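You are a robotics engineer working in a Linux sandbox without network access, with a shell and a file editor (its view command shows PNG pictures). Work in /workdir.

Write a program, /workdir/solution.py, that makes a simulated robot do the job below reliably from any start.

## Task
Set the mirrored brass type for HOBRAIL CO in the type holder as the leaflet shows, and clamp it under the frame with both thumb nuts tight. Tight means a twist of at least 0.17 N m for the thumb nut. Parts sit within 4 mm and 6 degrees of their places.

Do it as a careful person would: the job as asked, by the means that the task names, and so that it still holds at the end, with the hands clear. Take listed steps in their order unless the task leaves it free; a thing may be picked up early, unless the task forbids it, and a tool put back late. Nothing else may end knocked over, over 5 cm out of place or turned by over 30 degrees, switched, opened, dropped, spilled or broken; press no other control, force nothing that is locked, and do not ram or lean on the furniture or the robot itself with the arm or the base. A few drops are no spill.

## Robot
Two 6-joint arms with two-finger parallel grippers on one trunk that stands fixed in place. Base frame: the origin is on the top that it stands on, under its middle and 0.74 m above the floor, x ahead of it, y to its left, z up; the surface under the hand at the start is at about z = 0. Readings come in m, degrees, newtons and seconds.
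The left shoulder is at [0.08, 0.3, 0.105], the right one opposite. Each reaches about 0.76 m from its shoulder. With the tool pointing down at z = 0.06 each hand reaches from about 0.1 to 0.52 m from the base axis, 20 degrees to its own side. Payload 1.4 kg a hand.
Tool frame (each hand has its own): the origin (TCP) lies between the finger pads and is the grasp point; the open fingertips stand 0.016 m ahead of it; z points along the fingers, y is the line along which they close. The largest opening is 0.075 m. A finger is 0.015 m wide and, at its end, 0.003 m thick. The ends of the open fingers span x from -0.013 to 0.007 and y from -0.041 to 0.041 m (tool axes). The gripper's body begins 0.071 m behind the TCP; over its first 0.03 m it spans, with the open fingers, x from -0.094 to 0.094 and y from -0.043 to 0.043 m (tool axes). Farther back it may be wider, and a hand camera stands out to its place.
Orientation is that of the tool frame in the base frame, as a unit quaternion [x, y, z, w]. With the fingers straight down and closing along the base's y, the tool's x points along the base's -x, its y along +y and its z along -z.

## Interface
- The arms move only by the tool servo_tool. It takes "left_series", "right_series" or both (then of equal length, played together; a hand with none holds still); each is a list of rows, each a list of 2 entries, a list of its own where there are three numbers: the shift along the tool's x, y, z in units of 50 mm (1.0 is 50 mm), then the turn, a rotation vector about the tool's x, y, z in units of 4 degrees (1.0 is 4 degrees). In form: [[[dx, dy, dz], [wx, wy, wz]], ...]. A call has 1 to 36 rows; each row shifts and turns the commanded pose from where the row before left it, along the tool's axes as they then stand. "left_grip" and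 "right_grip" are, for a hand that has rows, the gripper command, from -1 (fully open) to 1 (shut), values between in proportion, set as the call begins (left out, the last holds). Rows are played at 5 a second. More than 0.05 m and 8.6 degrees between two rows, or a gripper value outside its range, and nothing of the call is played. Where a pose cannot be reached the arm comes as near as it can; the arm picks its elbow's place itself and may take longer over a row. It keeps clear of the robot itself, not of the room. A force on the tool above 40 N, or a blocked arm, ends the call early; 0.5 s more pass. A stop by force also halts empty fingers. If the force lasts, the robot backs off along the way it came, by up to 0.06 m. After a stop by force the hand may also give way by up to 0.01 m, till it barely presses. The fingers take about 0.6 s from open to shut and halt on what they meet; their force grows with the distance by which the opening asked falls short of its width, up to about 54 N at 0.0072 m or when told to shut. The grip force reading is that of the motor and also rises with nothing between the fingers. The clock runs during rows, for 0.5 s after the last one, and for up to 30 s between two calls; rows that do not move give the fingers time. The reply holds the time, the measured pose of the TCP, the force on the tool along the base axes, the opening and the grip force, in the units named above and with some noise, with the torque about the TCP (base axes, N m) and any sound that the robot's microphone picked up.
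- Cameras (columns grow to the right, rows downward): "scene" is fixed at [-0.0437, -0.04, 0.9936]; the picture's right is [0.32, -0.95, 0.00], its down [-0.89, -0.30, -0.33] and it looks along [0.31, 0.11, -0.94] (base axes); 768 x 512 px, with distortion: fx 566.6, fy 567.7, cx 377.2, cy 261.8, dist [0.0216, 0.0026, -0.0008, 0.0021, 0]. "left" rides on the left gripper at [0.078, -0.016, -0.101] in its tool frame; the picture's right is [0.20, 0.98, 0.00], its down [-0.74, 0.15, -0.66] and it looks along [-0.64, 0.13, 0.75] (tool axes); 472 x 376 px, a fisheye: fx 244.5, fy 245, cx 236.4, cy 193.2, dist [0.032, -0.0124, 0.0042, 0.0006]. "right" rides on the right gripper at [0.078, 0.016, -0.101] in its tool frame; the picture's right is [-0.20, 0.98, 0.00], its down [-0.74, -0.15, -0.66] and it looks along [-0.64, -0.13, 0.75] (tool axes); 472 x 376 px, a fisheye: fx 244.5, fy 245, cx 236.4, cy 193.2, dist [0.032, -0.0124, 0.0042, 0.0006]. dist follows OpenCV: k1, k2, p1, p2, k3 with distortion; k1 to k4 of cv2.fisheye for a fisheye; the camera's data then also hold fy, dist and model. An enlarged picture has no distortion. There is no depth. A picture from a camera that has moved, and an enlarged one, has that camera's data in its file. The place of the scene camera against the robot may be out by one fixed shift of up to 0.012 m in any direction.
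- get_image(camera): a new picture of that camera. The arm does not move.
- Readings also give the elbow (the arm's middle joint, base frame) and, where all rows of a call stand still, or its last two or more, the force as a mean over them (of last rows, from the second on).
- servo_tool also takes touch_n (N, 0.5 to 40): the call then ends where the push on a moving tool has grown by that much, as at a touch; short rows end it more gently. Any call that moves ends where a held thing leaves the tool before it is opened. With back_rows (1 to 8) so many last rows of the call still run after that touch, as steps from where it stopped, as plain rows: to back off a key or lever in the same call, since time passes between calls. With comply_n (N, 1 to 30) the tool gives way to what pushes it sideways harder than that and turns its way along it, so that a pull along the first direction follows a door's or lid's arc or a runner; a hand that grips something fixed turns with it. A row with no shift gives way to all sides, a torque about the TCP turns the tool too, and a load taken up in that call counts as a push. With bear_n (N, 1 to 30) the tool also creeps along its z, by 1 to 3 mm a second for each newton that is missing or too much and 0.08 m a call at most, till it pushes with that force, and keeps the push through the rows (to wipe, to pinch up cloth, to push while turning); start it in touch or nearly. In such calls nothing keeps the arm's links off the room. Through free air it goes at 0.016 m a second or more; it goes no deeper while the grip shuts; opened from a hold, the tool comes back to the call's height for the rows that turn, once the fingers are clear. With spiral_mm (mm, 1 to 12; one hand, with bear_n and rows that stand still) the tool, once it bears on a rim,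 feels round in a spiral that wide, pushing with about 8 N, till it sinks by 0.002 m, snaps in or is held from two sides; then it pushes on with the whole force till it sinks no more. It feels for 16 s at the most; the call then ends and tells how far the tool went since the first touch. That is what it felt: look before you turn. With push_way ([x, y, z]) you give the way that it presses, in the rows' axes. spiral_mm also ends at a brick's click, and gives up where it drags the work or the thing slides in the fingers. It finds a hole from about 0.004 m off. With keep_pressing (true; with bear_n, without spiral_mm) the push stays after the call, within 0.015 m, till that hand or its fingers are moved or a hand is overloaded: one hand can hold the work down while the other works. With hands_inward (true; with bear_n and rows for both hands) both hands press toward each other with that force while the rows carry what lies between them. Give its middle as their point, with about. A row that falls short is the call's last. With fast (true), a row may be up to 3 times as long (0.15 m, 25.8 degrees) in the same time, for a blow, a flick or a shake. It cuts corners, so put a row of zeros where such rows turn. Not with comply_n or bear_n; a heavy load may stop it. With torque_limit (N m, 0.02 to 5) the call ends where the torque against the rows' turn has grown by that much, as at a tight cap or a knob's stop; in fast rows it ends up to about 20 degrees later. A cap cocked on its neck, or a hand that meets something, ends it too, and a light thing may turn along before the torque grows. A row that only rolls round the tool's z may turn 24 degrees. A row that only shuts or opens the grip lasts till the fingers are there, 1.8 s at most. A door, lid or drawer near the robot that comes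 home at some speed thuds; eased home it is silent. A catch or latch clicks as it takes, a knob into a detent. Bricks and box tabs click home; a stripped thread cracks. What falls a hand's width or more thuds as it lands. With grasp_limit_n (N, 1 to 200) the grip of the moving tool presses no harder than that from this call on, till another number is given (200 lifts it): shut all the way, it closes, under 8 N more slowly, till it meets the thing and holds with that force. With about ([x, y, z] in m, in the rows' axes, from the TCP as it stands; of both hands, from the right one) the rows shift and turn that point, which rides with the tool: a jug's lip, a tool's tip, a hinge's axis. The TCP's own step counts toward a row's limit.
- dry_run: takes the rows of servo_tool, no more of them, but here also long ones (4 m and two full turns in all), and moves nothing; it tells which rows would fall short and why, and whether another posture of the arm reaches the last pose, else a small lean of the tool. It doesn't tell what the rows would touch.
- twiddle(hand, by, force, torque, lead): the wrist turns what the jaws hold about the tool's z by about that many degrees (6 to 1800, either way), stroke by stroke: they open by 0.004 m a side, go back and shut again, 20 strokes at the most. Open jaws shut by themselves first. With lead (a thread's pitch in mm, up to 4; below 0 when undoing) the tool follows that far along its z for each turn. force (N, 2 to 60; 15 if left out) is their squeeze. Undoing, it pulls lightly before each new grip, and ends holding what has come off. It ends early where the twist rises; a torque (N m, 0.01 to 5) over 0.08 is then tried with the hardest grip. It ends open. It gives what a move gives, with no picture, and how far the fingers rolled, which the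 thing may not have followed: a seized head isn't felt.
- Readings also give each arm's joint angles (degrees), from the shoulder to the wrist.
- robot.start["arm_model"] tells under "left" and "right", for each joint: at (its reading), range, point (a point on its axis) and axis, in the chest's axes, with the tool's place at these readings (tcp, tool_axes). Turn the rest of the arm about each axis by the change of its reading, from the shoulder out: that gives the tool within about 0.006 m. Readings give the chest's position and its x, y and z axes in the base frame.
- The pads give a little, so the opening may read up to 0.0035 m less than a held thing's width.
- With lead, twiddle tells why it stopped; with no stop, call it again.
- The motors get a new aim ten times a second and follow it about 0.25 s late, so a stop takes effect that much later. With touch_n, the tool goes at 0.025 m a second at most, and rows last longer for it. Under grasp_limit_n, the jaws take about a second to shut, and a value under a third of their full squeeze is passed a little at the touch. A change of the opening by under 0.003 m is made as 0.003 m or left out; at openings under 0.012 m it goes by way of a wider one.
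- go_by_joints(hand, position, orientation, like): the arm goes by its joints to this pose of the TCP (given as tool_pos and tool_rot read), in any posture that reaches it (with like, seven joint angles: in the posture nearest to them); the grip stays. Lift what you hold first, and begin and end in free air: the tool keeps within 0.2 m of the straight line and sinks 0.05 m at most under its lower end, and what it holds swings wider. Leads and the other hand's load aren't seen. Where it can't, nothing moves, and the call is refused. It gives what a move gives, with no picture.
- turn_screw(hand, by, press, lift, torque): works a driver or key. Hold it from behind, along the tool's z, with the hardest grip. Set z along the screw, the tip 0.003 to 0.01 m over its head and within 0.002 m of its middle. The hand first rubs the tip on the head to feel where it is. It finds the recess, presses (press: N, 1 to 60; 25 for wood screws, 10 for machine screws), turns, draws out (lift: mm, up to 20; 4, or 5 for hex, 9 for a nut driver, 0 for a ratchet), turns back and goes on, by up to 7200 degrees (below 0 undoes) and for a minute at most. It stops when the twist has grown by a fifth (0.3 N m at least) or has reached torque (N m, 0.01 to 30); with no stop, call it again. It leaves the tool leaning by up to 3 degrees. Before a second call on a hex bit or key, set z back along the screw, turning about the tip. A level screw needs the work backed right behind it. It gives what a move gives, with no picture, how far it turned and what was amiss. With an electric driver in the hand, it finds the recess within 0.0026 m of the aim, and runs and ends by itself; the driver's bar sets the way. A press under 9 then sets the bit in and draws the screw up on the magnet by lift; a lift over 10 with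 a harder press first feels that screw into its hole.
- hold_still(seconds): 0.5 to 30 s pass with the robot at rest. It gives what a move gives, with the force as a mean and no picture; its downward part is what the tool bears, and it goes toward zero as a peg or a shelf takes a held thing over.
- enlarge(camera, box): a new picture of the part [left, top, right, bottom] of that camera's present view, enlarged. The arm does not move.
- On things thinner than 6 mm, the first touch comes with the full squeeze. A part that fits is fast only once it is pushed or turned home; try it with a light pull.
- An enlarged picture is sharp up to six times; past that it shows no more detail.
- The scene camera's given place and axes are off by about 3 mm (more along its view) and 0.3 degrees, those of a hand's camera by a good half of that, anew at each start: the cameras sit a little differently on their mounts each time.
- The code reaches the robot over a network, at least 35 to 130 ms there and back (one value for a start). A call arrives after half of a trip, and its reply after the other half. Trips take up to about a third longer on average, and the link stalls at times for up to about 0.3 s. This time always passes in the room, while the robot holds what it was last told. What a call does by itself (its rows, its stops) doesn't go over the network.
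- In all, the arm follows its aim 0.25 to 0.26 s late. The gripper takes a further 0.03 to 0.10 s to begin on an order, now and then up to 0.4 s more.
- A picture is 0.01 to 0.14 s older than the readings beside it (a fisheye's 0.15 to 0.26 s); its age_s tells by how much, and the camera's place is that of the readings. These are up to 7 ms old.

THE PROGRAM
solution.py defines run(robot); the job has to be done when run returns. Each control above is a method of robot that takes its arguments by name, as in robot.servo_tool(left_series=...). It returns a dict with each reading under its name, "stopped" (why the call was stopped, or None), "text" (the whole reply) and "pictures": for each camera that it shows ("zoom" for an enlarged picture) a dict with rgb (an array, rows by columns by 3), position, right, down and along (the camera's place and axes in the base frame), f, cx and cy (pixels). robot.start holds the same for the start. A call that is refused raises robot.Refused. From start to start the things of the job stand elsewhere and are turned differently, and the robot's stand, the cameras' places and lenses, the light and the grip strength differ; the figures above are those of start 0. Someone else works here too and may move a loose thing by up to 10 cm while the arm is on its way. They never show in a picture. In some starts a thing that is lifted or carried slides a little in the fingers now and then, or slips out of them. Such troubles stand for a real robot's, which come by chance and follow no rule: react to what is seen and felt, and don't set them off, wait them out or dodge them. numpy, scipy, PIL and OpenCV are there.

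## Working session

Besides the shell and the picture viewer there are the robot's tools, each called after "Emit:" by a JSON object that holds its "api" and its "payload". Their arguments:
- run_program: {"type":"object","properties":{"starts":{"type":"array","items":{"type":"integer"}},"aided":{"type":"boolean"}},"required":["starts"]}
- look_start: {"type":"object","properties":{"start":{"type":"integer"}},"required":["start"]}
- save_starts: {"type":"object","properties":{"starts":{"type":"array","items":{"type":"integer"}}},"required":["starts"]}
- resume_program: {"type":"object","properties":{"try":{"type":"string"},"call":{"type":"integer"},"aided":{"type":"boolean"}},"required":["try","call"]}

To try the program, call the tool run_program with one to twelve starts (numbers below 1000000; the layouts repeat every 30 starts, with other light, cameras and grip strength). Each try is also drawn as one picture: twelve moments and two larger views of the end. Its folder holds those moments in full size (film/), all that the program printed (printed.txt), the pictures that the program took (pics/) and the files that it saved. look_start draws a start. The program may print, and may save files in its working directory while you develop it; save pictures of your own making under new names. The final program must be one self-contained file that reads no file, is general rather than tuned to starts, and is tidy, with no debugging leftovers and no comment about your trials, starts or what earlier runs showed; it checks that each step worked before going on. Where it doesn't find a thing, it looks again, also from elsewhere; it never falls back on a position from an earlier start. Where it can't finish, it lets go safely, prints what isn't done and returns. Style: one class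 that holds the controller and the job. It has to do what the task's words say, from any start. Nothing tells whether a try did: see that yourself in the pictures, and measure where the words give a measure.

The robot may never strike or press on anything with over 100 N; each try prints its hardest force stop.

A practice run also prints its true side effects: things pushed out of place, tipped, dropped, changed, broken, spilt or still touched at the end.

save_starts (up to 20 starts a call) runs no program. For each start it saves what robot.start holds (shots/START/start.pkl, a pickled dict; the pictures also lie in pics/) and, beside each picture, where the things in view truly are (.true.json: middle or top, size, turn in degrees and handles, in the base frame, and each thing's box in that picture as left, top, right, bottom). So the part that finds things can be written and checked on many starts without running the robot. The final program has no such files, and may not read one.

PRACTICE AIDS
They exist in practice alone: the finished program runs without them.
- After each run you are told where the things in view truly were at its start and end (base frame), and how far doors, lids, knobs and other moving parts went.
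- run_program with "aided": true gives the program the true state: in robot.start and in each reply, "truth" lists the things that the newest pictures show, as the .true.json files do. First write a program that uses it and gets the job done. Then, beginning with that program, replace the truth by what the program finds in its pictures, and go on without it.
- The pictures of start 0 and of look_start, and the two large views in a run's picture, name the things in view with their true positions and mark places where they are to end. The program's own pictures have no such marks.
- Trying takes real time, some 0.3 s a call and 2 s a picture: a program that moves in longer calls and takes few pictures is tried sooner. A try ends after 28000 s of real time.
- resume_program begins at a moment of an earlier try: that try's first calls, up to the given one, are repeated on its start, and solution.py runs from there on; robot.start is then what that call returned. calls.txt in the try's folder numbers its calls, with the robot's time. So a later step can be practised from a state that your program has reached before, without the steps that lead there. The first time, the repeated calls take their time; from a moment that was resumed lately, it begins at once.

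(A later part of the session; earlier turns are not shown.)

```bash
cd /workdir && ls && wc -l src/*.py dev/*.py && cat dev/sum.sh && cat solution.py && cat dev/harness.py
```

```text
dev
pics
runs
shots
solution.py
src
start0
   322 src/a_head.py
   181 src/b_arm.py
   273 src/c_vision.py
   273 src/d_find.py
   206 src/e_plan.py
   154 src/f_job.py
    45 dev/ba.py
    17 dev/ba2.py
    15 dev/ba3.py
    16 dev/ed.py
    32 dev/fit1.py
    29 dev/fit2.py
    12 dev/fit3.py
    40 dev/fit4.py
    55 dev/fit5.py
    16 dev/fit6.py
    31 dev/fit7.py
    27 dev/fit8.py
    25 dev/geo0.py
   100 dev/harness.py
    81 dev/lib0.py
  1409 dev/main.py
    13 dev/sheet.py
    26 dev/t_spot.py
    18 dev/v1.py
    67 dev/vis.py
  3483 total
#!/bin/bash
for d in "$@"; do echo "== $d"; grep -E "PLAN|SEARCHED|GIVEUP|SET|LINE|mount|STOP|REACH|FRAME|NUT" $d/dbg.txt | sed -E 's/array\(//g; s/ +/ /g; s/\.([], ])/\1/g' | cut -c1-${W:-150}; done
import sys; sys.path.insert(0,'/workdir/dev')
from harness import *
def run(robot):
    s=Dev(robot)
    if not s.prepare(): print('prepare failed'); return
    s.snapshot(f'snap{s.calls}.pkl')
    for b in s.blocks:
        if not s.add_block(b): print('failed',b.shape.name); return
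        s.snapshot(f'snap{s.calls}.pkl')
import sys,time,pickle,os; sys.path.insert(0,'/workdir/dev')
from main import *
import main
from PIL import Image
np.set_printoptions(precision=2,suppress=True,linewidth=170)
def overlay(s,found,name,rgb=None):
    v=found.view; im=(np.exp(v.image)-25).clip(0,255); im=(255*(im/255)**.7).astype(np.uint8)
    u,ok=s.project(v,carry(found.pose,found.shape.points[found.shown]))
    for x,y in u[ok]: im[int(round(y)),int(round(x))]=(255,0,0); im[int(round(y)),int(round(x))+1]=(255,0,0)
    cv2.putText(im,f'{found.shape.name} {found.score:.2f} sh{found.share:.2f} st{found.strain:.1f}',(4,14),0,.45,(0,255,0),1)
    if name: Image.fromarray(im).save(name+'.jpg',quality=88)
    return im
NAMES={**{c:f'letter {c.lower()} block' for c in 'HOBRAILC'},'_':'spacer block','nut':'thumb nut','holder':'type holder','frame':'clamp frame','board':'type board'}
class Dev(TypeSetter):
    def __init__(s,robot):
        s.truth=s.truth0=robot.start.get('truth'); s.n=0; s.calls=0; s.lf=open('dbg.txt','w'); s.t0=time.time()
        super().__init__(robot)
    def log(s,*a): print(f'[{s.calls} t={s.state["t"]:.0f}]',*a,file=s.lf,flush=True)
    def call(s,name,**k):
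        r=super().call(name,**k); s.calls+=1
        if r.get('stopped'): s.log('STOP',name,r['stopped'][:200])
        if 'out of reach' in r.get('text',''): s.log('REACH',[l for l in r['text'].split('\n') if 'out of reach' in l][0][-110:])
        if r.get('truth'): s.truth=r['truth']
        s.last=r
        return r
    def true(s,name,where):
        c=[t for t in s.truth or [] if t['name']==NAMES[name]]
        if not c: return ''
        t=min(c,key=lambda t:np.linalg.norm(np.array(t['centre'][:2])*1000-where[:2,3]))
        return f"err {where[:2,3]-np.array(t['centre'][:2])*1000} yaw {(heading(where[:3,0])-t['yaw']+90)%180-90:.1f} tz {t['centre'][2]} tilt {t.get('tilt')}"
    def show(s,tag,f):
        s.n+=1
        if f is None: s.log(s.n,tag,None); return
        overlay(s,f,f'v{s.n:03d}')
        v=f.view; pickle.dump(dict(png=cv2.imencode('.jpg',(np.exp(v.image)-24.5).clip(0,255).astype(np.uint8),[1,97])[1],view={k:x for k,x in vars(v).items() if k not in('image','device')},fit={k:x for k,x in vars(f).items() if k!='view'},truth=s.truth,tag=tag,state={k:x for k,x in s.state.items() if k not in('truth','text','pictures','arm_model')}),open(f'v{s.n:03d}.pkl','wb'))
        s.log(s.n,tag,f.view.camera,f.shape.name,f'sc {f.score:.2f} sh {f.share:.2f} st {f.strain:.1f}',difference(f.pose,f.guess).round(1),s.true(f.shape.name,f.pose) if f.shape.name in NAMES else '')
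    def locate(s,view,part,*a,**k):
        f=super().locate(view,part,*a,**k); s.show('locate',f); return f
    def check_load(s,hand):
        s.keep=True; ok=super().check_load(hand); s.keep=False
        g=inverse(s.arms[hand].grasp); s.log('   load',ok,'w',round(s.opening(hand),1),'F',s.state[hand+'_finger_force'],'in tool',g[:3,3],turn_of(g@inverse(pose(turn=np.round(g[:3,:3])))) if abs(g[2,2])>.9 else '')
        return ok
    keep=False
    def true_rel(s,name,where):
        H=[t for t in s.truth or [] if 'holder' in t['name']]; c=[t for t in s.truth or [] if t['name']==NAMES[name]]
        if not H or not c: return ''
        t=min(c,key=lambda t:np.linalg.norm(np.array(t['centre'][:2])*1000-where[:2,3]))
        Hp=pose([*np.array(H[0]['centre'][:2])*1000,12],[0,0,H[0]['yaw']%180]); p=carry(inverse(Hp),np.array(t['centre'])*1000)
        return f"TRUE {p-[0,0,t['size'][2]*0+{'_':11.6,'nut':7.5,'frame':4}.get(name,12.5)]} tilt {t.get('tilt')}"
    def note(s,h,H,tag):
        if H is None: s.log('  ',tag,'no holder'); return
        B=s.held_in(h,H); t=turn_of(B@pose(turn=[0,0,180*(B[0,0]<0)]))
        s.log('  ',tag,'at',B[:3,3].round(1),t.round(1),'F',s.state[h+'_force'],s.true_rel(s.arms[h].load.shape.name,H@B))
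    def see_holder(s,h,*a,**k):
        s.keep=True; r=super().see_holder(h,*a,**k); s.keep=False
        if s.arms[h].load is not None: s.note(h,r and r.pose,'')
        return r
    def fit(s,*a,**k):
        f=super().fit(*a,**k)
        if s.keep: s.show('fit',f)
        return f
    def plan(s,part,seat):
        t=time.time(); r=super().plan(part,seat)
        s.log('PLAN',part.shape.name,part.pose[:3,3].round(),r and (r.hand,r.grasp.axis,r.grasp.pose[:3,2].round(2),r.stop if r.stop is None else (r.stop[:3,3].round(),r.stop[2,:3].round(1))),f'{time.time()-t:.1f}s'); return r
    def search(s,part):
        t=time.time(); s.log('SEARCH',part.shape.name); r=super().search(part)
        s.log('SEARCHED',r,f'{time.time()-t:.0f}s',[(p.shape.name,None if p.pose is None else (*p.pose[:2,3].round().astype(int).tolist(),round(p.pose[2,2]))) for p in s.loose()]); return r
    def spot(s,view,*a):
        s.nv=getattr(s,'nv',0)+1
        if s.nv<60: s.snapshot(f'spot{s.nv:02d}.pkl',sv=Record(**{**vars(view),'image':view.image.astype(np.float16)}),sa=a)
        r=super().spot(view,*a)
        if r: s.log('  spot',s.nv,view.camera,[(f.shape.name,f.pose[:2,3].round().astype(int).tolist(),round(f.pose[2,2]),round(float(f.merit),2)) for f in r])
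        return r
    def give_up(s,h,part):
        s.log('GIVEUP',h,part.shape.name,'w',round(s.opening(h),1)); return super().give_up(h,part)
    def set_block(s,h,b,a):
        r=super().set_block(h,b,a); s.log('SET',b.shape.name,h,r); return r
    def measure_line(s,h):
        r=super().measure_line(h); x=-87.2; o=[]
        for b in s.blocks:
            w=b.shape.width
            if any(b is q for q in r):
                t=s.true_rel(b.shape.name,s.holder.pose@b.seat)
                o.append(f'{b.shape.name} {b.seat[0,3]-x-w/2:.1f},{b.seat[1,3]:.1f}'+(f'({float(t[6:].split()[0].rstrip("]"))-x-w/2:.1f})' if t and t[6]!=' ' else f'({float(t[6:].split()[0])-x-w/2:.1f})' if t else ''))
            x+=w
        s.log('LINE',' '.join(o)); return r
    def calibrate_mount(s,h):
        s.keep=True; r=super().calibrate_mount(h); s.keep=False; s.log('mount',h,r,s.arms[h].mount_error); return r
    def snapshot(s,name,**k):
        d={a:b for a,b in s.__dict__.items() if a not in('robot','lf','last')}; d['state']={a:b for a,b in s.state.items() if a!='pictures'}; d.update(k); pickle.dump(d,open(name,'wb'))
def restore(name,robot=None):
    s=Dev.__new__(Dev); s.__dict__.update(pickle.load(open(name,'rb'))); s.lf=open('dbg.txt','w') if robot else sys.stdout
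    if robot: s.robot=robot; s.state=robot.start if 't' in robot.start else s.state
    return s
def from_truth(s):
    off=s.holder.pose[:2,3]-np.array([t for t in s.truth if 'holder' in t['name']][0]['centre'][:2])*1000
    pool=list(s.truth0)
    for p in s.blocks+s.nuts:
        c=[t for t in pool if t['name']==NAMES[p.shape.name]]
        if c: pool.remove(c[0]); p.pose=pose([*(np.array(c[0]['centre'][:2])*1000+off),12],[0,0,c[0]['yaw']])
```

```bash
cd /workdir && cat src/a_head.py src/b_arm.py
```

```text
"""Sets the mirrored type HOBRAIL CO in its holder and clamps it under the frame.

Parts are found by fitting edge models of them to the camera pictures. Every fit also
refines an estimate of the arm's joint errors, and each grasp and each placement is aimed
from a fresh look through the hand's own camera.

Lengths are in mm and angles in degrees; poses are 4x4 matrices in the base frame.
"""
import itertools
from types import SimpleNamespace as Record

import cv2
import numpy as np
from numpy.lib.stride_tricks import sliding_window_view
from scipy.ndimage import gaussian_filter1d, maximum_filter, maximum_filter1d
from scipy.optimize import lsq_linear
from scipy.spatial import ConvexHull
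from scipy.spatial.transform import Rotation

HANDS = ("left", "right")
JOINTS = [0, 1, 3, 4, 5, 6]
STILL = [[0, 0, 0], [0, 0, 0]]

# The line in the leaflet's order, from the reader's right; "_" is the spacer.
LINE = "HOBRAIL_CO"
WIDTHS = {"H": 18.1, "O": 20.4, "B": 15.6, "R": 16.7, "A": 22.0, "I": 12.0, "L": 14.2, "_": 13.0, "C": 19.4}
# Outlines of the mirrored faces seen from above, as x y pairs.
GLYPHS = {
    "H": ["-7.6 7.9 -7.6 -7.9 -3.9 -7.9 -3.9 -1.1 4 -1.1 4 -7.9 7.6 -7.9 7.6 7.9 4 7.9 4 1.6 -3.9 1.6 -3.9 7.9"],
    "O": ["0 7.9 -3.6 7.4 -6.5 5.8 -8.3 3.2 -8.9 0 -8.3 -3.2 -6.5 -5.8 -3.6 -7.4 "
          "0 -7.9 3.6 -7.4 6.5 -5.8 8.3 -3.2 8.9 0 8.3 3.2 6.5 5.8 3.6 7.4",
          "0 5.4 -2.8 4.8 -4.6 2.8 -5.2 0 -4.6 -2.8 -2.8 -4.8 0 -5.4 2.8 -4.8 4.6 -2.8 5.2 0 4.6 2.8 2.8 4.8"],
    "B": ["-3.5 7.4 -4.9 6.1 -5.5 4.5 -5.3 2.2 -3.3 .5 -5.1 -.5 -6.1 -1.9 -6.3 -4.3 -5.6 -6.2 -4.5 -7.2 "
          "-2.1 -7.9 6.4 -7.9 6.4 7.9 -1.2 7.9",
          "-3.3 -2.4 -1.6 -1 3.4 -1 3.4 -5.6 -1.5 -5.6 -3.3 -4.3", "-2.5 4.4 -1 5.5 3.4 5.5 3.4 1.5 -1 1.5 -2.4 2.4"],
    "R": ["6.9 7.9 -1.7 7.9 -3.6 7.3 -5.2 6.2 -6.2 4.3 -6 1.7 -5 0 -3 -1.4 -6.9 -7.9 -3.4 -7.9 .3 -1.9 "
          "3.9 -1.9 3.9 -7.9 6.9 -7.9", "-3 4.1 -1.3 5.4 3.9 5.4 3.9 .7 -1.3 .7 -3 2"],
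    "A": ["-2.4 7.9 -9.5 -7.9 -5.6 -7.9 -3.7 -3.9 3.7 -3.9 5.6 -7.9 9.5 -7.9 2.4 7.9", "0 5.4 2.8 -1.3 -2.8 -1.3"],
    "I": ["-2.1 7.9 -2.1 -7.9 2.1 -7.9 2.1 7.9"],
    "L": ["5.6 7.9 2.5 7.9 2.5 -5.5 -5.6 -5.5 -5.6 -7.9 5.6 -7.9"],
    "C": ["-5.7 6.7 -8 3.9 -4.9 3.1 -3.8 4.5 -2.1 5.3 .2 5.5 2 5.1 3.5 3.9 4.6 1.3 4.6 -.9 3.5 -3.7 1.5 -5.1 "
          "-1 -5.4 -3.5 -4.6 -5.3 -2.5 -8.2 -3.5 -6.4 -6.1 -3 -7.6 0 -7.9 3.2 -7.4 5.8 -6 7.6 -3.4 8.3 0 "
          "7.8 3.3 6.4 5.7 4.4 7.1 1.1 8 -3.1 7.8"],
}
BOARD_TOP, BOARD_SIZE = 12.0, (840.0, 330.0)
FOOT_DEPTH, FOOT_TOP, HEAD_DEPTH, HEAD_TOP, FACE_TOP = 22.0, 10.0, 18.6, 23.2, 25.0
HOLDER_SIZE, SLOT_SIZE, SLOT_FLOOR = (261.0, 55.8, 22.0), (174.4, 23.2), 12.0
STUD_X, STUD_TOP = 114.8, 36.0
FRAME_SIZE, WINDOW_SIZE, FRAME_REST = (257.0, 49.9, 8.0), (174.9, 20.2), 8.0
NUT_RADIUS, NUT_HEIGHT = 12.0, 15.0

# A finger's corners in the tool frame as (x, distance outward from its pad, z).
FINGER = np.array([[-4, 0, 16], [6, 0, 16], [-4, 3, 16], [6, 3, 16], [8, 0, 8], [8, 4, 8], [-15, 0, 2], [-15, 4, 2],
                   [-62, 0, -62], [-62, 22, -62], [14, 0, -62], [14, 26, -50]], float)
TIP = np.array([1.0, 0.0, 16.0])


def rotation(vector):
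    return cv2.Rodrigues(np.radians(np.asarray(vector, float)))[0]


def turn_of(matrix):
    return np.degrees(Rotation.from_matrix(matrix[:3, :3]).as_rotvec())


def pose(place=(0, 0, 0), turn=(0, 0, 0)):
    """The pose at a place, turned by a rotation vector or a matrix."""
    matrix = np.eye(4)
    matrix[:3, :3] = turn if np.ndim(turn) == 2 else rotation(turn)
    matrix[:3, 3] = place
    return matrix


def inverse(matrix):
    return pose(-matrix[:3, :3].T @ matrix[:3, 3], matrix[:3, :3].T)


def carry(matrix, points):
    return np.asarray(points, float) @ matrix[:3, :3].T + matrix[:3, 3]


def nudged(matrix, step):
    """The pose shifted by step[:3] and turned about its own origin by step[3:], in base axes."""
    return pose(matrix[:3, 3] + step[:3], rotation(step[3:]) @ matrix[:3, :3])


def difference(new, old):
    """The step for which nudged(old, step) is new."""
    return np.r_[new[:3, 3] - old[:3, 3], turn_of(new[:3, :3] @ old[:3, :3].T)]


def lever(offset):
    """Maps a small step about one point to the same step about a point at that offset."""
    matrix = np.eye(6)
    matrix[:3, 3:] = np.radians(np.cross(np.eye(3), offset).T)
    return matrix


def spread_along(matrix, deviations):
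    """The covariance of a step with these deviations along and about a pose's own axes."""
    root = np.kron(np.eye(2), matrix[:3, :3]) * deviations
    return root @ root.T


def orthonormal(columns):
    u, _, vt = np.linalg.svd(np.array(columns, float).T)
    return u @ vt


def heading(vector):
    return np.degrees(np.arctan2(vector[1], vector[0]))


def wrapped(angle):
    return (angle + 180) % 360 - 180


def pointing_down(place, yaw, lean=0.0):
    """A tool pose with the fingers down, leaning forward, and the camera looking toward yaw."""
    return pose(place, rotation([0, 0, yaw]) @ rotation([0, 180 - lean, 0]))


def rectangle(length, width, z):
    return np.array([[-length, -width, 2 * z], [length, -width, 2 * z], [length, width, 2 * z], [-length, width, 2 * z]]) / 2


def circle(x, radius, z, count=16):
    angles = np.arange(count) * 2 * np.pi / count
    radius *= 1 + 1.6 / count ** 2 * 2
    return np.c_[x + radius * np.cos(angles), radius * np.sin(angles), np.full(count, z)]


def outline(points):
    return list(zip(points, np.roll(points, -1, 0)))


def box_edges(length, width, bottom, top):
    low, high = rectangle(length, width, bottom), rectangle(length, width, top)
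    return outline(low) + outline(high) + list(zip(low, high))


def box_corners(low, high):
    return np.array(list(itertools.product(*zip(low, high))), float)


def solid(points):
    """The planes that bound the convex hull of the points."""
    return np.unique(ConvexHull(points).equations.round(6) + 0.0, axis=0)


def ring_solids(outer, inner, bottom, top):
    (length, width), (gap_x, gap_y) = np.array(outer[:2]) / 2, np.array(inner) / 2
    return [solid(box_corners(low, high)) for side in (-1, 1) for low, high in (
        ((-length, side * gap_y, bottom), (length, side * width, top)),
        ((side * gap_x, -width, bottom), (side * length, width, top)))]


def placed(solids, matrix):
    back = inverse(matrix)
    return [planes @ back for planes in solids]


def hidden(points, eye, solids):
    """Which points have a solid between them and the eye."""
    result = np.zeros(np.broadcast_shapes(points.shape, eye.shape)[:-1], bool)
    for planes in solids:
        near = points @ planes[:, :3].T + planes[:, 3] + 0.15
        far = eye @ planes[:, :3].T + planes[:, 3] + 0.15
        crossing = near / (near - far + 1e-9)
        enter = np.where(near > 0, np.where(far > 0, 2, crossing), 0).max(-1)
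        result |= enter < np.where(far > 0, crossing, 1).min(-1)
    return result


def clearance(points, solids):
    """How far the nearest point stays outside the solids, at least."""
    return min(((points @ planes[:, :3].T + planes[:, 3]).max(1).min() for planes in solids), default=np.inf)


def make_shape(name, edges, solids, corners, step, flanks=()):
    """Samples a part's edges. Flanks (start, end, normal) on round faces show only on the outline."""
    points, runs, normals = [], [], []
    for start, end, normal in [(*edge, np.zeros(3)) for edge in edges] + list(flanks):
        start, end = np.array(start, float), np.array(end, float)
        count = max(1, round(np.linalg.norm(end - start) / step))
        points += [start + (end - start) * (i + 0.5) / count for i in range(count)]
        runs += [(end - start) / count] * count
        normals += [normal] * count
    return Record(name=name, points=np.array(points), runs=np.array(runs), normals=np.array(normals),
                  solids=solids, corners=corners, glyph=None, rests=[np.eye(4)], period=180, brass=False)


def round_flanks(x, radius, bottom, top):
    return [((x + radius * c, radius * s, bottom), (x + radius * c, radius * s, top), np.array([c, s, 0]))
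            for c, s in zip(np.cos(np.arange(24) * np.pi / 12), np.sin(np.arange(24) * np.pi / 12))]


def resting(corners, turn):
    """The pose in which a part so turned lies on z = 0, with its middle over the origin."""
    turned = corners @ rotation(turn).T
    middle = (turned.min(0) + turned.max(0)) / 2
    return pose([-middle[0], -middle[1], -turned[:, 2].min()], turn)


def block_shape(letter):
    x, foot, head = WIDTHS[letter] / 2, FOOT_DEPTH / 2, HEAD_DEPTH / 2
    half = [(foot, 0), (foot, FOOT_TOP), (head, FOOT_TOP), (head, HEAD_TOP)]
    profile = half + [(-y, z) for y, z in half[::-1]]
    sides = [np.array([(side, y, z) for y, z in profile]) for side in (-x, x)]
    edges = outline(sides[0]) + outline(sides[1]) + list(zip(*sides))
    loops = [np.array(text.split(), float).reshape(-1, 2) for text in GLYPHS.get(letter, [])]
    faces = [np.c_[loop, np.full(len(loop), FACE_TOP)] for loop in loops]
    solids = [solid(box_corners((-x, -foot, 0), (x, foot, FOOT_TOP))),
              solid(box_corners((-x, -head, 0), (x, head, HEAD_TOP)))]
    shape = make_shape(letter, edges + [edge for face in faces for edge in outline(face)], solids,
                       np.vstack(sides + faces[:1]), 2.2)
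    shape.period = 180 if letter in "HOI_" else 360
    tipped = 90 + np.degrees(np.arctan2(foot - head, HEAD_TOP - FOOT_TOP))
    turns = [(0, 0, 0), (0, 90, 0), (tipped, 0, 0), (0, 180, 0), (0, -90, 0), (-tipped, 0, 0)]
    shape.rests = [resting(shape.corners, turn) for turn in turns]
    shape.width, shape.plane, shape.brass = 2 * x, FACE_TOP if loops else HEAD_TOP, bool(loops)
    shape.grasps = grasp_choices([(1, HEAD_DEPTH, [0, 0, 15.8]), (0, 2 * x, [0, 0, 8]), (2, shape.plane, [0, 0, shape.plane / 2])])
    rim = np.vstack([np.linspace(FINGER[a], FINGER[b], 40) for a, b in ((0, 6), (6, 8), (1, 4), (4, 10))])
    for grasp in shape.grasps:
        # To be set, a block must stand proud of the fingers on the side that meets its neighbour.
        pads = carry(grasp.pose, rim)
        excess = max(0, pads[pads[:, 2] < HEAD_TOP + 0.5, 0].max(initial=0) - x + 0.5)
        grasp.final = grasp.axis == 1 and grasp.pose[2, 2] < -0.85 and excess < x + 2.5
        grasp.pose[0, 3] -= excess * grasp.final
    if loops:
        mask = cv2.fillPoly(np.zeros((240, 240), np.uint8), [np.int32(loop * 10 + 120) for loop in loops], 255)
        grid = np.array(list(itertools.product(np.arange(-x + 1, x - 0.9, 0.8), np.arange(-8.4, 8.5, 0.8))))
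        cells = np.int32(grid * 10 + 120)
        shape.glyph = Record(points=np.c_[grid, np.full(len(grid), FACE_TOP)],
                             ink=cv2.GaussianBlur(mask, (0, 0), 4)[cells[:, 1], cells[:, 0]] / 255)
    return shape


def nut_shape():
    face, low, high = circle(0, 10.85, NUT_HEIGHT, 24), circle(0, 11.65, 4.8, 24), circle(0, 11.65, 13.6, 24)
    edges = outline(face) + outline(low) + outline(circle(0, 3.7, NUT_HEIGHT, 12))
    shape = make_shape("nut", edges, [solid(np.vstack([face, low, high]) * [0.99, 0.99, 1])],
                       np.vstack([face, low, high, circle(0, 6, 0, 12)]), 2.5, round_flanks(0, 11.8, 5, 13.6))
    shape.rests += [resting(shape.corners, turn) for turn in ((90, 0, 0), (0, 180, 0))]
    shape.width, shape.plane, shape.period, shape.brass = 2 * NUT_RADIUS, NUT_HEIGHT, 0, True
    shape.grasps = [Record(pose=pose(turn=[0, 0, yaw]) @ pose([0, 0, 23.5 - abs(lean) / 15], [0, 180 - lean, 0])
                           @ pose([lean / -5, 0, 0]), width=shape.width, axis=1, final=lean == 0)
                    for yaw in range(0, 360, 30) for lean in (0, 15, 30)]
    return shape


def grasp_choices(axes):
    """Tool poses in a part's frame, for (closing axis, width, point between the fingertips) entries."""
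    choices = []
    for (axis, width, point), sign, angle in itertools.product(axes, (1, -1), range(0, 360, 15)):
        closing = sign * np.eye(3)[axis]
        forward = rotation(closing * angle) @ -np.eye(3)[0 if axis == 2 else 2]
        turn = np.c_[np.cross(closing, forward), closing, forward]
        tip = point + np.array([0, 0, 5 * abs(turn[2, 0])])
        choices.append(Record(pose=pose(tip - turn @ TIP, turn), width=width, axis=axis))
    return choices


def holder_shape():
    length, width, top = HOLDER_SIZE
    edges = box_edges(length, width, 0, top) + box_edges(*SLOT_SIZE, SLOT_FLOOR, top)
    solids = ring_solids(HOLDER_SIZE, SLOT_SIZE, 0, top)
    solids.append(solid(np.vstack([rectangle(length, width, z) for z in (0, SLOT_FLOOR)])))
    flanks = []
    for x in (-STUD_X, STUD_X):
        edges += outline(circle(x, 2.05, STUD_TOP, 8))
        flanks += round_flanks(x, 3, top, STUD_TOP - 1)
        solids.append(solid(np.vstack([circle(x, 2.6, top, 8), circle(x, 2.6, STUD_TOP - 1, 8)])))
    shape = make_shape("holder", edges, solids, np.vstack([rectangle(length, width, z) for z in (0, top)]), 4, flanks)
    shape.plane = top
    return shape


def frame_shape():
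    length, width, top = FRAME_SIZE
    edges = box_edges(length, width, 0, top) + box_edges(*WINDOW_SIZE, 0, top)
    edges += outline(circle(-STUD_X, 3.25, top, 12)) + outline(circle(STUD_X, 3.25, top, 12))
    shape = make_shape("frame", edges, ring_solids(FRAME_SIZE, WINDOW_SIZE, 0, top),
                       np.vstack([rectangle(length, width, z) for z in (0, top)]), 4)
    shape.width, shape.plane, shape.grasps = width, top, grasp_choices([(1, width, [0, 0, 1.5])])
    for grasp in shape.grasps:
        # Held a little off its middle, the frame shows the end of its window to the hand's camera.
        grasp.pose[0, 3] += 12 * np.sign(grasp.pose[0, 0])
        grasp.final = grasp.pose[2, 2] < -0.8
    return shape


def joined(shape, others):
    """A shape with other (shape, pose) pairs fixed to it."""
    members = [(shape, np.eye(4))] + others
    return Record(**{**vars(shape),
                     "points": np.vstack([carry(where, member.points) for member, where in members]),
                     "runs": np.vstack([member.runs @ where[:3, :3].T for member, where in members]),
                     "normals": np.vstack([member.normals @ where[:3, :3].T for member, where in members]),
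                     "solids": [planes for member, where in members for planes in placed(member.solids, where)]})


def board_shape():
    top = rectangle(*BOARD_SIZE, 0)
    shape = make_shape("board", outline(top), [], top, 12)
    shape.plane = 0
    return shape


def pad_shape(opening):
    """The outline of both pads near their tips, in the tool frame."""
    edges = [edge for y in (-opening / 2, opening / 2) for edge in
             (((-3.5, y, 16), (5.5, y, 16)), ((-4.5, y, 15.4), (-12.5, y, 6)))]
    return make_shape("pads", edges, [], FINGER, 1.0)


def hand_hulls(opening):
    """The corners of the two fingers, the gripper's body and the wrist, in the tool frame."""
    fingers = [(FINGER + [0, opening / 2, 0]) * [1, side, 1] for side in (-1, 1)]
    return fingers + [box_corners((-70, -45, -100), (42, 45, -66)), box_corners((-32, -32, -220), (32, 32, -100))]


class TypeSetter:
    """Controls both arms and does the job."""

    def __init__(self, robot):
        self.robot = robot
        self.state = robot.start
        self.random = np.random.default_rng(0)
        self.arms = {hand: self.make_arm(hand) for hand in HANDS}
        self.scene = Record(lens=robot.start["pictures"]["scene"], errors=np.zeros(1), spread=np.eye(1) * 8.0 ** 2)
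        self.shapes = {letter: block_shape(letter) for letter in WIDTHS}
        self.shapes.update(nut=nut_shape(), holder=holder_shape(), frame=frame_shape())
        self.holder, self.frame = self.make_part("holder"), self.make_part("frame")
        self.blocks = [self.make_part(letter) for letter in LINE]
        self.nuts = [self.make_part("nut") for _ in range(2)]
        self.parts = [self.holder, self.frame] + self.blocks + self.nuts
        self.board, self.mirages = None, []

    def make_part(self, name):
        """A part's record: pose is where it lies, seat its pose in the holder once it is set."""
        return Record(shape=self.shapes[name], pose=None, raised=0.0, seat=None, gap=0.0)

    # ---- Kinematics ----

    def make_arm(self, hand):
        start = self.robot.start
        model, lens = start["arm_model"][hand], start["pictures"][hand]
        chest = pose(np.array(start["chest position"]) * 1000, orthonormal(start["chest axes"]))
        axes = np.array(model["axis"], float)[JOINTS] @ chest[:3, :3].T
        # The unknown errors: six joint offsets, the sag of three joints and a shift of the whole arm.
        deviations = np.array([2.0] * 6 + [1.0] * 3 + [6.0, 6.0, 1.5])
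        return Record(zero=np.array(model["at"], float)[JOINTS], limits=np.array(model["range"], float)[JOINTS],
                      points=carry(chest, np.array(model["point"])[JOINTS] * 1000),
                      axes=axes / np.linalg.norm(axes, axis=1, keepdims=True),
                      tool=chest @ pose(np.array(model["tcp"]) * 1000, orthonormal(model["tool_axes"])),
                      lens=lens, mount=inverse(self.reading(hand)) @ self.camera_pose(lens), mount_error=np.zeros(3),
                      errors=np.zeros(12), spread=np.diag(deviations ** 2), load=None, grasp=None, aim=None,
                      side=1 if hand == "left" else -1)

    def reading(self, hand):
        return pose(np.array(self.state[hand + "_tool_pos"]) * 1000,
                    Rotation.from_quat(self.state[hand + "_tool_rot"]).as_matrix())

    def joints(self, hand):
        return np.array(self.state[hand + "_joint angles"], float)[JOINTS]

    def opening(self, hand):
        return self.state[hand + "_grip_width"] * 1000

    def chain(self, hand, joints):
        """The tool's pose at these joint angles, and each joint's axis and a point on it."""
        arm, matrix = self.arms[hand], np.eye(4)
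        axes, points = np.empty((6, 3)), np.empty((6, 3))
        for i in range(6):
            axes[i], points[i] = matrix[:3, :3] @ arm.axes[i], carry(matrix, arm.points[i])
            turn = rotation(arm.axes[i] * (joints[i] - arm.zero[i]))
            matrix = matrix @ pose(arm.points[i] - turn @ arm.points[i], turn)
        return matrix @ arm.tool, axes, points

    def forward(self, hand, joints):
        """The tool's pose at these joint angles and its change per degree of each."""
        matrix, axes, points = self.chain(hand, joints)
        return matrix, np.vstack([np.radians(np.cross(axes, matrix[:3, 3] - points)).T, axes.T])

    def corrected(self, hand, joints):
        """The tool's true pose at these readings and its change with the arm's errors."""
        errors = self.arms[hand].errors
        jacobian = self.forward(hand, joints)[1]
        load = -jacobian[2, 1:4] / 5
        matrix, jacobian = self.forward(hand, joints + errors[:6] + np.r_[0, load * errors[6:9], 0, 0])
        matrix[:3, 3] += errors[9:]
        return matrix, np.hstack([jacobian, jacobian[:, 1:4] * load, np.eye(6, 3)])

    def tool(self, hand):
        """The best estimate of the tool's true pose."""
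        joints = self.joints(hand)
        return self.corrected(hand, joints)[0] @ inverse(self.forward(hand, joints)[0]) @ self.reading(hand)

    def first_guess(self, hand, target):
        arm = self.arms[hand]
        bearing = heading(target[:2, 3] - arm.points[0, :2])
        joints = np.array([bearing * arm.axes[0, 2], 20, 85, 70, 90, 0.0])
        joints[5] = wrapped(heading(-target[:3, 0]) - bearing) * self.forward(hand, joints)[1][5, 5]
        return joints

    def solve(self, hand, target):
        """The joint readings that put the tool at a true pose, or None if there are none."""
        joints = self.first_guess(hand, target)
        for _ in range(20):
            matrix, jacobian = self.corrected(hand, joints)
            error = difference(target, matrix)
            if abs(error).max() < 0.02:
                return joints if self.slack(hand, joints) > 0 else None
            jacobian = jacobian[:, :6]
            step = np.linalg.solve(jacobian.T @ jacobian + 1e-3 * np.eye(6), jacobian.T @ error)
            joints = joints + step / max(1, abs(step).max() / 30)
        return None

    def closest(self, hand, target, margin):
        """The joint readings, a margin inside their limits, that bring the tool nearest to a true pose."""
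        joints = self.solve(hand, target)
        if joints is not None and self.slack(hand, joints) > margin:
            return joints
        low, high = (self.arms[hand].limits + [margin, -margin]).T
        low[2] += 15
        joints = self.first_guess(hand, target).clip(low, high)
        for _ in range(12):
            matrix, jacobian = self.corrected(hand, joints)
            bounds = np.maximum(low - joints, -20) - 1e-6, np.minimum(high - joints, 20) + 1e-6
            joints = joints + lsq_linear(jacobian[:, :6], difference(target, matrix), bounds, method="bvls").x
        return joints

    def slack(self, hand, joints):
        """How far the joints are from their limits."""
        limits = self.arms[hand].limits
        return min((joints - limits[:, 0]).min(), (limits[:, 1] - joints).min())

    def limbs(self, hand, joints):
        """An arm's bulk at these joint angles, as solids."""
        tool, _, (base, shoulder, elbow, wrist, _, _) = self.chain(hand, joints)
        knee = elbow + (elbow - shoulder) * 0.18
        ball = np.vstack([np.eye(3) * 48, np.eye(3) * -48, box_corners((-30,) * 3, (30,) * 3)])
        links = [solid(np.vstack([ball + start, ball + end])) for start, end in ((base, shoulder), (shoulder, knee), (knee, wrist))]
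        return links + [solid(np.vstack([ball + wrist, carry(tool, np.vstack(hand_hulls(75) + [[90, 0, -100]]))]))]

    # ---- Motion ----

    def call(self, name, **arguments):
        reply = getattr(self.robot, name)(**arguments)
        if "t" in reply:
            self.state = reply
        return reply

    def rows(self, start, end, step):
        """Rows that lead from one pose to another in a straight line."""
        change = inverse(start) @ end
        shift, turn = change[:3, 3], turn_of(change)
        count = int(max(1, np.ceil(np.linalg.norm(shift) / step), np.ceil(np.linalg.norm(turn) / min(8, step))))
        return [[(rotation(turn * i / count).T @ shift / count / 50).tolist(), (turn / count / 4).tolist()]
                for i in range(count)]

    def play(self, hand, rows, **options):
        """Plays rows and tells whether they ran to their end."""
        for first in range(0, len(rows), 36):
            reply = self.call("servo_tool", **{hand + "_series": rows[first:first + 36]}, **options)
            if reply["stopped"] or "out of reach" in reply["text"]:
                return False
        return True

    def move(self, hand, *targets, step=15, settle=1, margin=2.5, onward=False, **options):
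        """Moves the tool straight through true poses, from where it is or onward from its last aim."""
        arm = self.arms[hand]
        here, rows = arm.aim if onward else self.reading(hand), []
        for target in targets:
            there = self.forward(hand, self.closest(hand, target, margin))[0]
            rows += self.rows(here, there, step)
            here = arm.aim = there
        return self.play(hand, rows + [STILL] * settle, **options)

    def shift(self, hand, offset, **options):
        """Moves the tool by an offset along the base axes."""
        return self.move(hand, pose(offset) @ self.tool(hand), **options)

    def grip(self, hand, opening, **options):
        command = float(np.clip(1 - 2 * opening / 75, -1, 1))
        self.play(hand, [STILL] * 3, **{hand + "_grip": command}, **options)

    def travel(self, hand, target, height=100):
        """Rises, swings over to a pose by the joints and comes down on it; tells whether it got there."""
        for margin in (4, 8, 12):
            first, last = (self.closest(hand, pose([0, 0, max(0, height - matrix[2, 3])]) @ matrix, margin)
                           for matrix in (self.tool(hand), target))
            count = int(abs(last - first).max() / 6) + 1
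            way = [self.corrected(hand, first + (last - first) * i / count)[0] for i in range(count + 1)]
            for matrix in way[1:-1]:
                matrix[2, 3] = max(matrix[2, 3], height)
            if self.move(hand, *way, target, step=35, settle=2, margin=margin):
                return True
            if self.state["stopped"]:
                break
        return False
```

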